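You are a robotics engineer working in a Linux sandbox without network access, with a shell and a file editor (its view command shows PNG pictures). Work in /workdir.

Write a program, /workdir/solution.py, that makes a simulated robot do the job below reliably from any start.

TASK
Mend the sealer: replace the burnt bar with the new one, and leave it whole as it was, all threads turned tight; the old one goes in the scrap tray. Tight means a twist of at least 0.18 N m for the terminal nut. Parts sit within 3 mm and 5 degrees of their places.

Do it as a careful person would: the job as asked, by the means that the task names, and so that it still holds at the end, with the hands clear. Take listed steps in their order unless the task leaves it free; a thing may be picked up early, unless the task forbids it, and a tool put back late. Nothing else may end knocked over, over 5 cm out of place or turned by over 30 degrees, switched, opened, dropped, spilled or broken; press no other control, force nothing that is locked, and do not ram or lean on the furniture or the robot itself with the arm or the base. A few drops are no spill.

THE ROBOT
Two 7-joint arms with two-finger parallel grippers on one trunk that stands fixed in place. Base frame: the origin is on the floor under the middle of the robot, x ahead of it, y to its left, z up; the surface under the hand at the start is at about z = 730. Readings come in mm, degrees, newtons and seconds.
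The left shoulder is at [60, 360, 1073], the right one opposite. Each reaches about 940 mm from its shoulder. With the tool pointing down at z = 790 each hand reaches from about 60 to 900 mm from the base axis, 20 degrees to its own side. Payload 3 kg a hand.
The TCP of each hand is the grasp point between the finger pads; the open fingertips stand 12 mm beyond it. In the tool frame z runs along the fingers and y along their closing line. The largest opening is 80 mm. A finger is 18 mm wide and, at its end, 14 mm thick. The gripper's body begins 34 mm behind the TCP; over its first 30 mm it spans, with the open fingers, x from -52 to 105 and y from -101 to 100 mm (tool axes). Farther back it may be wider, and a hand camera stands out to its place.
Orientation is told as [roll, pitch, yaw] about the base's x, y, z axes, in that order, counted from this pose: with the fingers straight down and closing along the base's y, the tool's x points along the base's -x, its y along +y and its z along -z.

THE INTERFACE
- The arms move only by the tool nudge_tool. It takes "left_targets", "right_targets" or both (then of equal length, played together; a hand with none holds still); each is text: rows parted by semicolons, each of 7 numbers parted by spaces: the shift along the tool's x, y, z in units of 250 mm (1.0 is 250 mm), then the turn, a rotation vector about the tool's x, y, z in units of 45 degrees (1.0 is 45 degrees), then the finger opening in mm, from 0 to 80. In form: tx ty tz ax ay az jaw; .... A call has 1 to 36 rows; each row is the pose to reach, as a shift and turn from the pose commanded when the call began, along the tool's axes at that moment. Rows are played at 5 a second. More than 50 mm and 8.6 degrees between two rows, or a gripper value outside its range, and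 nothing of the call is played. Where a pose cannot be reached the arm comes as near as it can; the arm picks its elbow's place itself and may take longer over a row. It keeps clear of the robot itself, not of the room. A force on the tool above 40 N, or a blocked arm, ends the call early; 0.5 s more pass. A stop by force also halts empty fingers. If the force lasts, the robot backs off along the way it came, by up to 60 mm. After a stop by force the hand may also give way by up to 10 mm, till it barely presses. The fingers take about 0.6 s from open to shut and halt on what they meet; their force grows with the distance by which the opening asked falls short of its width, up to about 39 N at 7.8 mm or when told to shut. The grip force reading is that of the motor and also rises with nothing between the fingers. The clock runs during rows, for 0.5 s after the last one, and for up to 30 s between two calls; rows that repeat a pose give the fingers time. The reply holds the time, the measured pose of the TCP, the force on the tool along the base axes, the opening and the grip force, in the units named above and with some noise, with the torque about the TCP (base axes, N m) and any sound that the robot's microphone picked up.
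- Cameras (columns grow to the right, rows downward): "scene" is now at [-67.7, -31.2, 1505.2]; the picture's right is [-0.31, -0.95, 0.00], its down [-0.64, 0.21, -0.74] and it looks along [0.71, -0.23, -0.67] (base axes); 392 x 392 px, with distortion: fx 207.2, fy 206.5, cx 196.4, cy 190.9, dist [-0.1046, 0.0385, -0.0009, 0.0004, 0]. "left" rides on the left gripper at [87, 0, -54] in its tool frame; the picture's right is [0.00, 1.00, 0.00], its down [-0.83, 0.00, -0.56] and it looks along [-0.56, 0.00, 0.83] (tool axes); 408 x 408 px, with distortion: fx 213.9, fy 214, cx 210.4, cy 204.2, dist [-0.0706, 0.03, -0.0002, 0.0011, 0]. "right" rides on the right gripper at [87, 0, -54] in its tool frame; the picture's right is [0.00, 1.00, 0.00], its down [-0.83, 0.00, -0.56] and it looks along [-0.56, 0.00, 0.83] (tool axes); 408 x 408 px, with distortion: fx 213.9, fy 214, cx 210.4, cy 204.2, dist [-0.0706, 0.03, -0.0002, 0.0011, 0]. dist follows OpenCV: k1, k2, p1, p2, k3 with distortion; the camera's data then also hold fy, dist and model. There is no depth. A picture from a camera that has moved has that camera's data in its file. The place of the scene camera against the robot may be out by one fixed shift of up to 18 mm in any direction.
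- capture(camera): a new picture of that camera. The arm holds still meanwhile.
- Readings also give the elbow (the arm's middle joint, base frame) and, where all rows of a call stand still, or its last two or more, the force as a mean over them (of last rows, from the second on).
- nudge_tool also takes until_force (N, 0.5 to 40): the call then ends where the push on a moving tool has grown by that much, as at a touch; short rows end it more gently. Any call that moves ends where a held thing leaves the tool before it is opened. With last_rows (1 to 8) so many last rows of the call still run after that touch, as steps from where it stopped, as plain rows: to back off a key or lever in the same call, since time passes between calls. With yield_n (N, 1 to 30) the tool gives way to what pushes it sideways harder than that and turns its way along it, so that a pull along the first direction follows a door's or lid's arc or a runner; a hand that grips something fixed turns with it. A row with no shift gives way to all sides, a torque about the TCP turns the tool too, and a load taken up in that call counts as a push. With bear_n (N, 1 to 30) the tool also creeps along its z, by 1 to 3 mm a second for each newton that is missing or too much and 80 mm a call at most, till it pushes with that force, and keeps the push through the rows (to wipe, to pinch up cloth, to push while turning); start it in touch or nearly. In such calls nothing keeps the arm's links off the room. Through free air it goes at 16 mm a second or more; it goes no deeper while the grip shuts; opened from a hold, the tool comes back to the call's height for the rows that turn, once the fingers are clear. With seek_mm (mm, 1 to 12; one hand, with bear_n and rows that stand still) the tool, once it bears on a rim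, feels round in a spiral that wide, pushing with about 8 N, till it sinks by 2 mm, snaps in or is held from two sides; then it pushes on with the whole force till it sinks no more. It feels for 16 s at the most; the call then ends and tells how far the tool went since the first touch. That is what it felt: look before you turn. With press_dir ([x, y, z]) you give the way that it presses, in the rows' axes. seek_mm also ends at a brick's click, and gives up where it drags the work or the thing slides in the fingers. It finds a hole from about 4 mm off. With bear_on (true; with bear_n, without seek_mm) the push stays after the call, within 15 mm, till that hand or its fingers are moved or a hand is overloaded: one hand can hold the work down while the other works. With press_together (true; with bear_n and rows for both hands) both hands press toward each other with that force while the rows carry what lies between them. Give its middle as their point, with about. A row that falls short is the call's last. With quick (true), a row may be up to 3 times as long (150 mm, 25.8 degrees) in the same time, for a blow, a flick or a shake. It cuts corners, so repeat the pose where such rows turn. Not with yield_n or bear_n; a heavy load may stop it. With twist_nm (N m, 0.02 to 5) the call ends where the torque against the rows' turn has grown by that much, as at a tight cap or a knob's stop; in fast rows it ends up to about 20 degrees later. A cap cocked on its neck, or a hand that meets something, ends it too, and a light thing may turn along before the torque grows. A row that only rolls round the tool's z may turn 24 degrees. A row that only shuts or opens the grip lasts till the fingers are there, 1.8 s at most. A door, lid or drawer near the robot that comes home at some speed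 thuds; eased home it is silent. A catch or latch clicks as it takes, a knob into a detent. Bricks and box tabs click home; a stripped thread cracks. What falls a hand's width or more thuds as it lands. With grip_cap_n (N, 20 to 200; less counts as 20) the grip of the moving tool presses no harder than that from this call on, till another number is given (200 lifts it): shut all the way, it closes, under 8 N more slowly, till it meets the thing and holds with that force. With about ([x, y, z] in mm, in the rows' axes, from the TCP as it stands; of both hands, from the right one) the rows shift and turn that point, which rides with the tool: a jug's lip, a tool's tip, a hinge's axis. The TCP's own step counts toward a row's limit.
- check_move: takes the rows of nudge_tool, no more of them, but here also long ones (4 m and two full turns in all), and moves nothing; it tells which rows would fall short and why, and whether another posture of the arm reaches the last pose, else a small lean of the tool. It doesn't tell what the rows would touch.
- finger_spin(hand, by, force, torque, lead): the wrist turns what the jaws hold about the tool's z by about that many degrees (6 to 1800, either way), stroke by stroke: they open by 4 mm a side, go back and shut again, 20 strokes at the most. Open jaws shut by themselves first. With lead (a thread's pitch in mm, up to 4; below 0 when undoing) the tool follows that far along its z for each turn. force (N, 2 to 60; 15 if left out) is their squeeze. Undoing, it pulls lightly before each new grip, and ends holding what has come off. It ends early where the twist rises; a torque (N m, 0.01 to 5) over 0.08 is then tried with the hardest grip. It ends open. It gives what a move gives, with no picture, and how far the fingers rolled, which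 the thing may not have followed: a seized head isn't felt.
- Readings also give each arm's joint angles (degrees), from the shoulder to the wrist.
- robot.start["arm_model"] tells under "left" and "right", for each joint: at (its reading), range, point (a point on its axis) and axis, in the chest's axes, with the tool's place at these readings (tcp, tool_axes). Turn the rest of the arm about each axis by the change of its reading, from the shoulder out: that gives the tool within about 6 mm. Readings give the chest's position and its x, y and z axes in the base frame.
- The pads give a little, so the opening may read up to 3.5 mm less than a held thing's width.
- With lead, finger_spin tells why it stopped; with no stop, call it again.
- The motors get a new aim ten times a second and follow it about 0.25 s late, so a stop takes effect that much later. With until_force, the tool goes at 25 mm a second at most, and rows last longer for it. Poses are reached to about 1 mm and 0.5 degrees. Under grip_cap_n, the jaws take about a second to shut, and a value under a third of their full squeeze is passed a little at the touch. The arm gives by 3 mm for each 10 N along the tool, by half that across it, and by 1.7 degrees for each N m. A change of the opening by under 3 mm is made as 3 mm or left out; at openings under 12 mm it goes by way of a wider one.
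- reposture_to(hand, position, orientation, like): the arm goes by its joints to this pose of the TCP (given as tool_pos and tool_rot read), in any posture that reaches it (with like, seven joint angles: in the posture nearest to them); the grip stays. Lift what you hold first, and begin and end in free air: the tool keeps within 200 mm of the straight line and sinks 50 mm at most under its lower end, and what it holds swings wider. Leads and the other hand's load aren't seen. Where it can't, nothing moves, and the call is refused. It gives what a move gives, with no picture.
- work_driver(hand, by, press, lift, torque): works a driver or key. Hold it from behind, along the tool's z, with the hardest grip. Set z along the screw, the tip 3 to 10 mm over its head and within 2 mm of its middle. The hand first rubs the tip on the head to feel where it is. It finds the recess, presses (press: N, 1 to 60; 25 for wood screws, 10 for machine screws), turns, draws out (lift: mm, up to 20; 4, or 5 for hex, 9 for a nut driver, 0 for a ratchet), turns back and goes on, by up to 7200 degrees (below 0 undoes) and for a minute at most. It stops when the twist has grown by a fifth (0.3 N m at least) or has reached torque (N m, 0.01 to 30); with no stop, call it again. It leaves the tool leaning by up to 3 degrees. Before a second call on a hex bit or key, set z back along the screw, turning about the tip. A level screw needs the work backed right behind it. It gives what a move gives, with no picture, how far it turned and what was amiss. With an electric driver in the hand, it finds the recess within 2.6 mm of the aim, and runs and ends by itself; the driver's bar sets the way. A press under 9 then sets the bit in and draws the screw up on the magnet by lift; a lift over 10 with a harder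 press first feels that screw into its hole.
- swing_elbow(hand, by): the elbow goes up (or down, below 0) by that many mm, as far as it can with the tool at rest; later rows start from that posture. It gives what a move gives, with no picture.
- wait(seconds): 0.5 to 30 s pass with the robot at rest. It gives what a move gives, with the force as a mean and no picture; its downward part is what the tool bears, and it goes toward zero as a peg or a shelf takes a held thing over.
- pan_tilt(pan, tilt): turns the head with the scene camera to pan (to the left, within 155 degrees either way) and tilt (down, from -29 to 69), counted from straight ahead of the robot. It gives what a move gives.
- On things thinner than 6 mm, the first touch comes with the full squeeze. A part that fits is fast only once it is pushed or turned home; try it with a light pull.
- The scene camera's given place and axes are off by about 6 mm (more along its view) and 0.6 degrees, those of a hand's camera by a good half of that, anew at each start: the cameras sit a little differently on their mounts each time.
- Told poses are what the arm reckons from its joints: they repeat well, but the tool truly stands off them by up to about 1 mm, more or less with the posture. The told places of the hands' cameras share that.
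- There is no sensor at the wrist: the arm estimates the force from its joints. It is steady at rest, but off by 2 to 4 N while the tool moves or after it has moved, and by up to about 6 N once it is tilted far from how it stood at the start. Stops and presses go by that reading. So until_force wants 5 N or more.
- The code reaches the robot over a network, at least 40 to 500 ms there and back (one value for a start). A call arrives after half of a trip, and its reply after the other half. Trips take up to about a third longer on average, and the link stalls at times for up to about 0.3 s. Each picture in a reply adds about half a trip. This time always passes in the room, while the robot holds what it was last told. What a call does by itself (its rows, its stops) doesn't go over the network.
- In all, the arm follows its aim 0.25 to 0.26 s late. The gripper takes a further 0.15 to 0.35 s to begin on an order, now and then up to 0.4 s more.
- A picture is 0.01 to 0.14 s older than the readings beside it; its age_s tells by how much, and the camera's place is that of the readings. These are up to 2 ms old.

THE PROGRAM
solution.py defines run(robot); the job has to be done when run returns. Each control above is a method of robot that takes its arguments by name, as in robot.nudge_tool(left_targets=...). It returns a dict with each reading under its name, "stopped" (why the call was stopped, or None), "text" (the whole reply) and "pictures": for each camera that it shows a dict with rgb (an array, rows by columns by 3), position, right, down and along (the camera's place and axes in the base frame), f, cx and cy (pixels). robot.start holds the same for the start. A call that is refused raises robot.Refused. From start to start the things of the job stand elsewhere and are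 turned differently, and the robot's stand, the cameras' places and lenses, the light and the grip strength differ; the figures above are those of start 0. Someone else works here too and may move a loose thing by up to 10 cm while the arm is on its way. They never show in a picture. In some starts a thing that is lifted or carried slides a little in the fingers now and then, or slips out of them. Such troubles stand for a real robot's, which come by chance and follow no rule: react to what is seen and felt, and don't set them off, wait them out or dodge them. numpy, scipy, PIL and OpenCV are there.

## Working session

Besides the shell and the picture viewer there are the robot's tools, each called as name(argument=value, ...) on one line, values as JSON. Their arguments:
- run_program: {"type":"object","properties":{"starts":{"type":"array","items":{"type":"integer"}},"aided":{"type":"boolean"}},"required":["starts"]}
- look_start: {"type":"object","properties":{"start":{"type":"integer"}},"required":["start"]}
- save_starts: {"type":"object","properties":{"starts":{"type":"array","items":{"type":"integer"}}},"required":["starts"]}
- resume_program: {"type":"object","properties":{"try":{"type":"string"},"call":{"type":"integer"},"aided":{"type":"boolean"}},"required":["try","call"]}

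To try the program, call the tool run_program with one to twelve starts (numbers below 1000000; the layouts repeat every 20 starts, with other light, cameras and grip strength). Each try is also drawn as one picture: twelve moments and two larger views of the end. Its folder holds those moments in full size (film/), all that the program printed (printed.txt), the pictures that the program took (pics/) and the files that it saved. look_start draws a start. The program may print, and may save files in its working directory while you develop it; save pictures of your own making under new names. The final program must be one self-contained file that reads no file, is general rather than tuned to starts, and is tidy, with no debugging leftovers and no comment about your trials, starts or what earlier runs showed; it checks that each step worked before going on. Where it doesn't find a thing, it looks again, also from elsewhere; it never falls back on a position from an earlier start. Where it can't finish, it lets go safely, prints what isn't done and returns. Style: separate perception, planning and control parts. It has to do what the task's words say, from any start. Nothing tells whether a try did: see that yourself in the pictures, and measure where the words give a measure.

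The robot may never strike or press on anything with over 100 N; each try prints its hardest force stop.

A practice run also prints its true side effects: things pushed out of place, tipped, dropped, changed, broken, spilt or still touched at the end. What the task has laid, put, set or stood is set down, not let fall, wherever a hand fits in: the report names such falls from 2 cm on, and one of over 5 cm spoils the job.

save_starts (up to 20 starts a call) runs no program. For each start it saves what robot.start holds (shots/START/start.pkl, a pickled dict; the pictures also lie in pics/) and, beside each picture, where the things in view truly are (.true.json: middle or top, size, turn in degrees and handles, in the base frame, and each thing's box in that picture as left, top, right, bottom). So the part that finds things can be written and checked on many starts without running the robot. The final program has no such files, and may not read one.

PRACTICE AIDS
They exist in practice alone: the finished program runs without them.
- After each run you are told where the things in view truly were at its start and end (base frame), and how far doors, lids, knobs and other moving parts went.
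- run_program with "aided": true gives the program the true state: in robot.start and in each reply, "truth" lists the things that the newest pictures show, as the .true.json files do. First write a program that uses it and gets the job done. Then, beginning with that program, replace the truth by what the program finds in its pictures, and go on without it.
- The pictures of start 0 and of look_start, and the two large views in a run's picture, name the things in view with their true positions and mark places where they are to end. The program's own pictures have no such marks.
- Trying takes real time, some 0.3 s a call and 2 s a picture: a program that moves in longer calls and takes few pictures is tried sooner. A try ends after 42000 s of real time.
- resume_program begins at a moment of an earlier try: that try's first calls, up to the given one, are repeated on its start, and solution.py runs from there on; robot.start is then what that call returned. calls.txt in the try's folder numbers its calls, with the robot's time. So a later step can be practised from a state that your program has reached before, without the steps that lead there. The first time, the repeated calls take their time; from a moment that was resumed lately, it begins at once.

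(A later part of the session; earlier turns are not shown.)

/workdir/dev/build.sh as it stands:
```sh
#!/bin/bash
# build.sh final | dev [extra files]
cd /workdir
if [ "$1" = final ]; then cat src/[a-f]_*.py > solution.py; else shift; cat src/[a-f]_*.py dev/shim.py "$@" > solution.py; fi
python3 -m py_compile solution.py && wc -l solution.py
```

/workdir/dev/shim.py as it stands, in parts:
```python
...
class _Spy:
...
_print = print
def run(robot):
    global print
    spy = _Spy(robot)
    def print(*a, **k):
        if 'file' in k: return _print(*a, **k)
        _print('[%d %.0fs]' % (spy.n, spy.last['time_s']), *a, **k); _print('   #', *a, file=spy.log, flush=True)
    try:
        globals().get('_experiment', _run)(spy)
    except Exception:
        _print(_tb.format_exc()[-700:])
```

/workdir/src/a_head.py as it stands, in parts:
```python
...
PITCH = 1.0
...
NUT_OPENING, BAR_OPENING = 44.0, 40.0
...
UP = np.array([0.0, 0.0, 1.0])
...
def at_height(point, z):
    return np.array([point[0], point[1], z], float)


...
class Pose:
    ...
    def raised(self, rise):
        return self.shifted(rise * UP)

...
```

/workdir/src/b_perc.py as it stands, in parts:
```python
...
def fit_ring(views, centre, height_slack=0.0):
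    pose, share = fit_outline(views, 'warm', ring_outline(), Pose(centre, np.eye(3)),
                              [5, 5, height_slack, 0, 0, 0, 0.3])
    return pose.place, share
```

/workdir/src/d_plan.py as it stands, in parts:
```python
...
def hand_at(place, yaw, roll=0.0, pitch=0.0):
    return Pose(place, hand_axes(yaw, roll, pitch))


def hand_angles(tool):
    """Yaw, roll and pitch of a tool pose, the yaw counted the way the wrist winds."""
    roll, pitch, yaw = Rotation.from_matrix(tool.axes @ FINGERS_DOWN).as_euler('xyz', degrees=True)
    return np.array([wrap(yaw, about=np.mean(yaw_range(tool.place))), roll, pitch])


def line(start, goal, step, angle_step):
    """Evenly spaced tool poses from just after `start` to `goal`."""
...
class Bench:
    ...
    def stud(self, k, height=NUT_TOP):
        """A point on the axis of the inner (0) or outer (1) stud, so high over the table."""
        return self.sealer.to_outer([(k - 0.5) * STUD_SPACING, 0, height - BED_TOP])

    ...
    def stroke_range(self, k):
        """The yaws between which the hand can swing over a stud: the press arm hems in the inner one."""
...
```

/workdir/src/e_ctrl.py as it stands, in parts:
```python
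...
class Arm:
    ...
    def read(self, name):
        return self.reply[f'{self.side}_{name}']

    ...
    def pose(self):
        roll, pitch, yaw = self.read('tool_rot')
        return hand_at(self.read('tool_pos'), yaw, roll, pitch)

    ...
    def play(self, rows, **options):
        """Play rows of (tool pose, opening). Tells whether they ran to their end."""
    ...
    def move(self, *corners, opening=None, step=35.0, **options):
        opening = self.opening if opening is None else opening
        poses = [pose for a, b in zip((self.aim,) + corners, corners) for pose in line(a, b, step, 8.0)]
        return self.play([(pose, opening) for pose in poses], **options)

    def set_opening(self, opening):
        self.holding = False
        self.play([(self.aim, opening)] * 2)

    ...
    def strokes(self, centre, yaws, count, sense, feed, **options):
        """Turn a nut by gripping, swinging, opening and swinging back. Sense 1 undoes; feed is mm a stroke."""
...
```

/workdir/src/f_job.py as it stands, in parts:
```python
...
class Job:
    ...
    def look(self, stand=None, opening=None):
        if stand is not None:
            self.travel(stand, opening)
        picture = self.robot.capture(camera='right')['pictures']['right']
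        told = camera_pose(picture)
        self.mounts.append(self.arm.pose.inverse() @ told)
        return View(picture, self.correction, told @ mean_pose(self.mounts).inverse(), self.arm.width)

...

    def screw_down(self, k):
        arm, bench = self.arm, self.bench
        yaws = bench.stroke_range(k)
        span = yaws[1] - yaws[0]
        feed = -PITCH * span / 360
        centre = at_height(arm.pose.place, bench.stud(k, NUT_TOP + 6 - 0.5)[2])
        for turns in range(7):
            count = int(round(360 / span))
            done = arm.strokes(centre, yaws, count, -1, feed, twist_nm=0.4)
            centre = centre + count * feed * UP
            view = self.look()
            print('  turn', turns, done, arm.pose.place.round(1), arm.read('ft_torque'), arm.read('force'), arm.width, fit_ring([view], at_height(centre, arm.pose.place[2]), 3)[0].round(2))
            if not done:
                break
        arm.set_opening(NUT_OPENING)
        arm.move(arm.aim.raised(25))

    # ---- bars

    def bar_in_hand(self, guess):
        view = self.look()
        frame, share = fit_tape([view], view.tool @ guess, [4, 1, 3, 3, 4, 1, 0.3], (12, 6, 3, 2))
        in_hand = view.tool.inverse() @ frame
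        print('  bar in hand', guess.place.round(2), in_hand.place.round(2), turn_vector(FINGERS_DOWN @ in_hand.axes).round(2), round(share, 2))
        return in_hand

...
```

View /workdir/v/a.png

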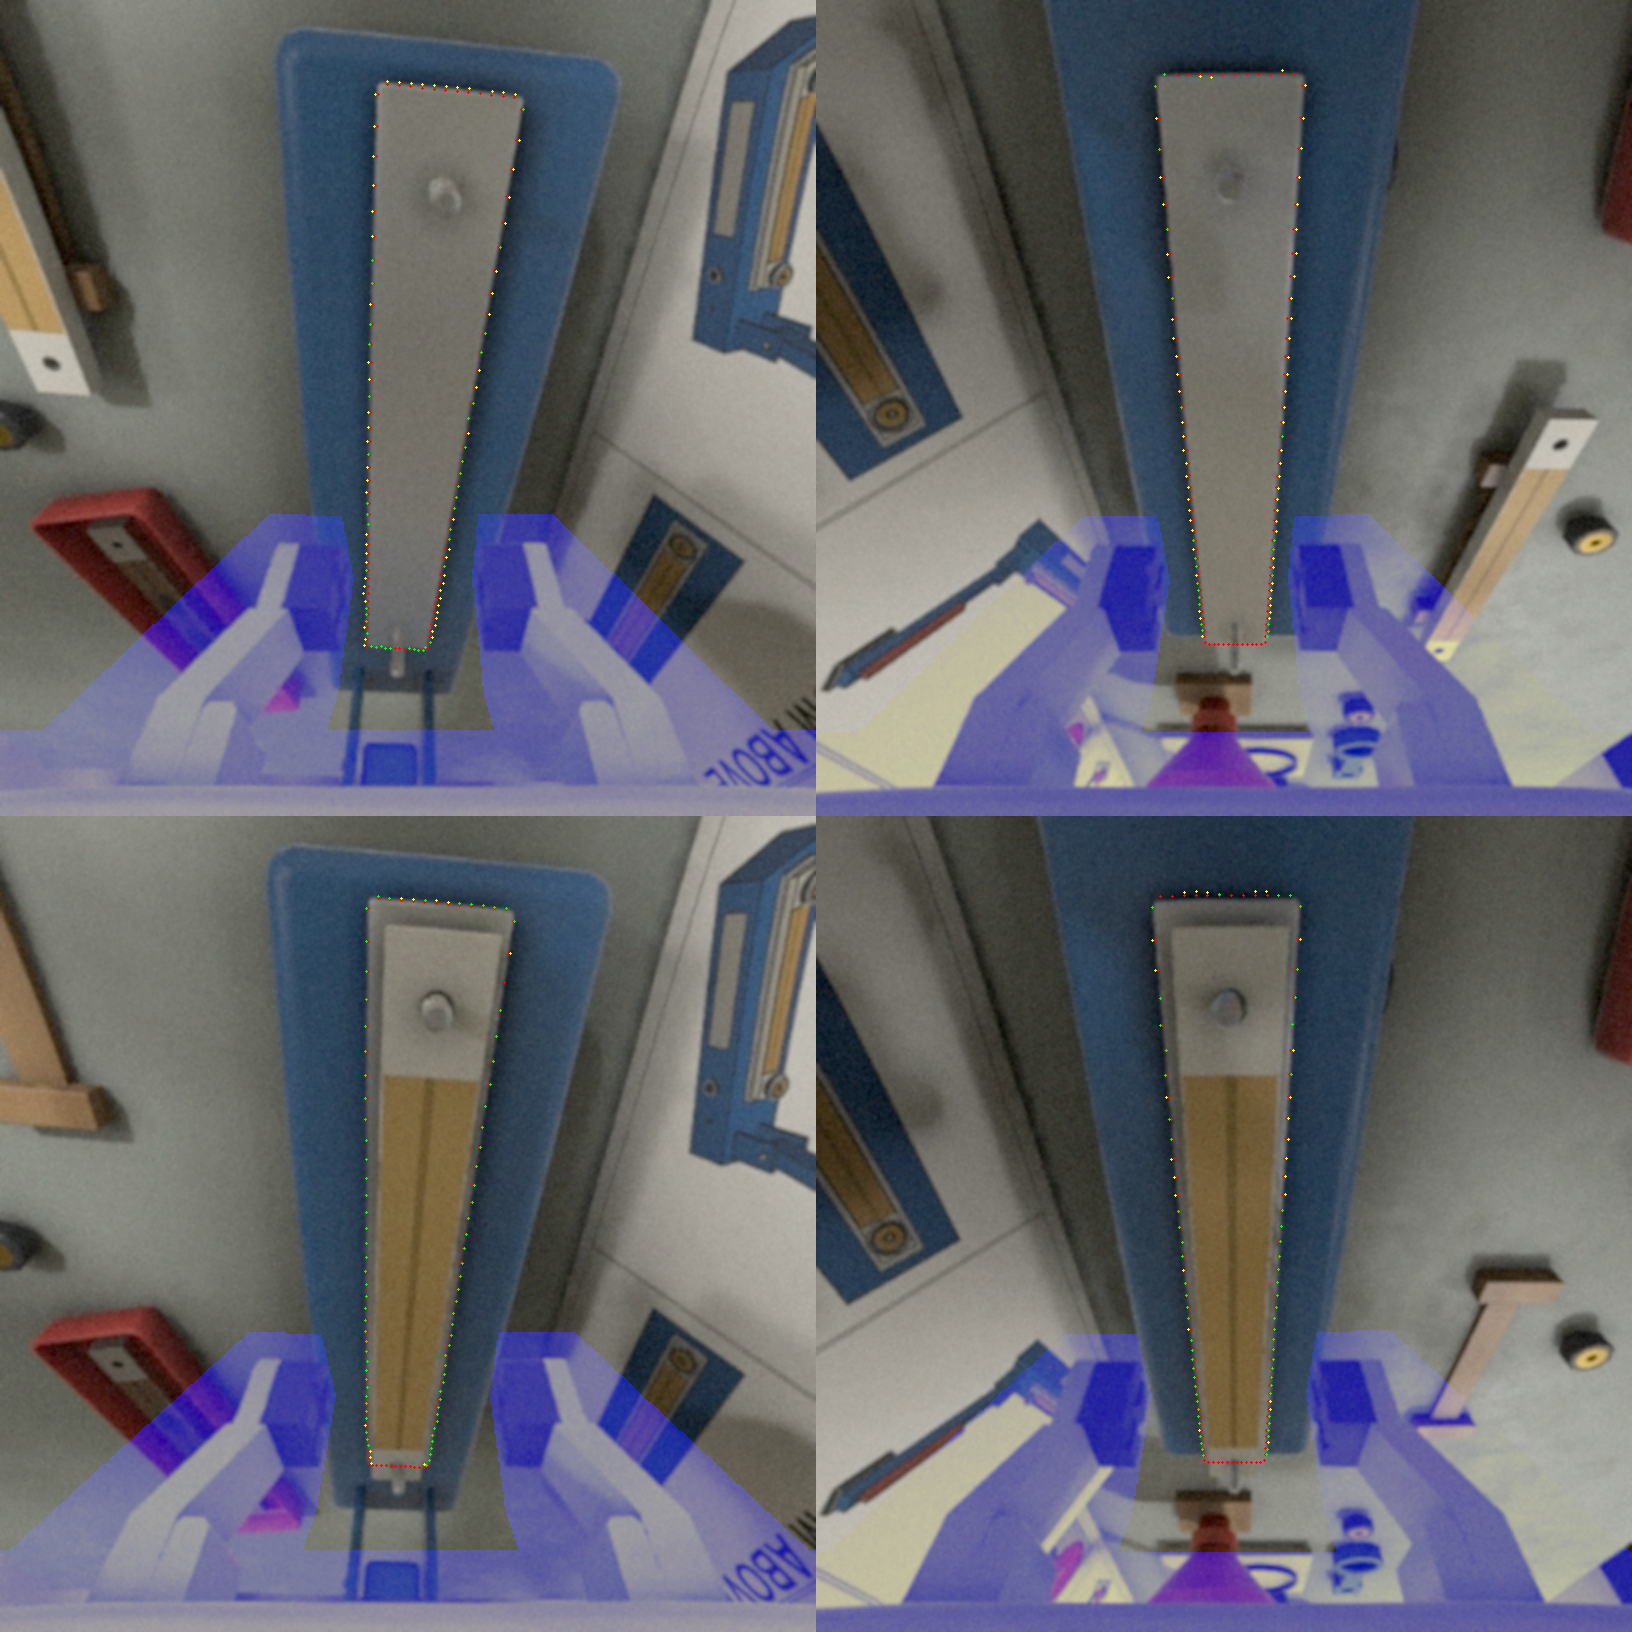

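```bash
cd /workdir && python3 - <<'E'
s=open('/workdir/src/f_job.py').read()
a=s.index("    def screw_down(self, k):"); b=s.index("    # ---- bars")
s=s[:a]+'''    def nut_height(self, k):
        """The centre of the ring of the nut that is between the fingers on a stud."""
        centre, share = fit_ring([self.look()], self.arm.pose.place, height_slack=3)
        print('  nut top', (centre - self.bench.stud(k)).round(2), round(share, 2))
        return centre

    def screw_down(self, k):
        arm, bench = self.arm, self.bench
        yaws = bench.stroke_range(k)
        span, seat = yaws[1] - yaws[0], bench.stud(k)[2]
        feed = PITCH * span / 360
        for _ in range(8):
            top = self.nut_height(k)
            count = int(min(top[2] - seat - 0.6, 2.5) / feed)
            if count < 1:
                break
            arm.strokes(top - 0.5 * UP, yaws, count, -1, -feed)
        centre, firm = at_height(top, seat), 0
        for _ in range(int(1.8 / feed)):
            twist = arm.tighten(centre, yaws, 0.36)
            firm = firm + 1 if twist > 0.27 else 0
            if firm == 2:
                break
        self.nut_height(k)
        arm.set_opening(NUT_OPENING)
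        arm.move(arm.aim.raised(25))

'''+s[b:]
open('/workdir/src/f_job.py','w').write(s)
s=open('/workdir/src/e_ctrl.py').read()
s+='''
    def tighten(self, centre, yaws, limit):
        """One slow stroke that ends where the twist has grown by the limit. Gives the twist it ended with."""
        self.strokes(centre, (yaws[1], yaws[1]), 1, -1, 0.0)
        idle, end = self.read('ft_torque')[2], hand_at(self.aim.place, yaws[0])
        ran = self.play([(pose, 0.0) for pose in line(self.aim, end, 1, 5)], twist_nm=limit)
        twist = self.read('ft_torque')[2] - idle
        print('  tighten', ran, round(yaws[1] - hand_angles(self.pose)[0], 1), idle, round(twist, 2), self.width)
        return 0.0 if ran else twist
'''
open('/workdir/src/e_ctrl.py','w').write(s)
s=open('/workdir/dev/shim.py').read()
s=s.replace("""        _print(_tb.format_exc()[-700:])""","""        _print(_tb.format_exc()[-500:])
        j = spy.job
        try:
            j.arm.holding = False
            j.arm.move(j.arm.aim.raised(40)); c = j.bench.sealer.place
            v = j.look(hand_at(c + [-175, 0, 240], 0), 80.0); r = spy.capture(camera='scene')
            for t in r.get('truth') or []:
                if 'terminal' in t['name'] or t['name'].endswith(' bar'): _print('   T', t['name'], t['centre'], t['yaw'], t['tilt'])
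        except Exception:
            _print(_tb.format_exc()[-200:])
    _print('.' * 1400)""")
open('/workdir/dev/shim.py','w').write(s)
E
sed -i "s/    _print('.' \* 1400)//" dev/shim.py; dev/build.sh dev
```

```text
1099 solution.py
```

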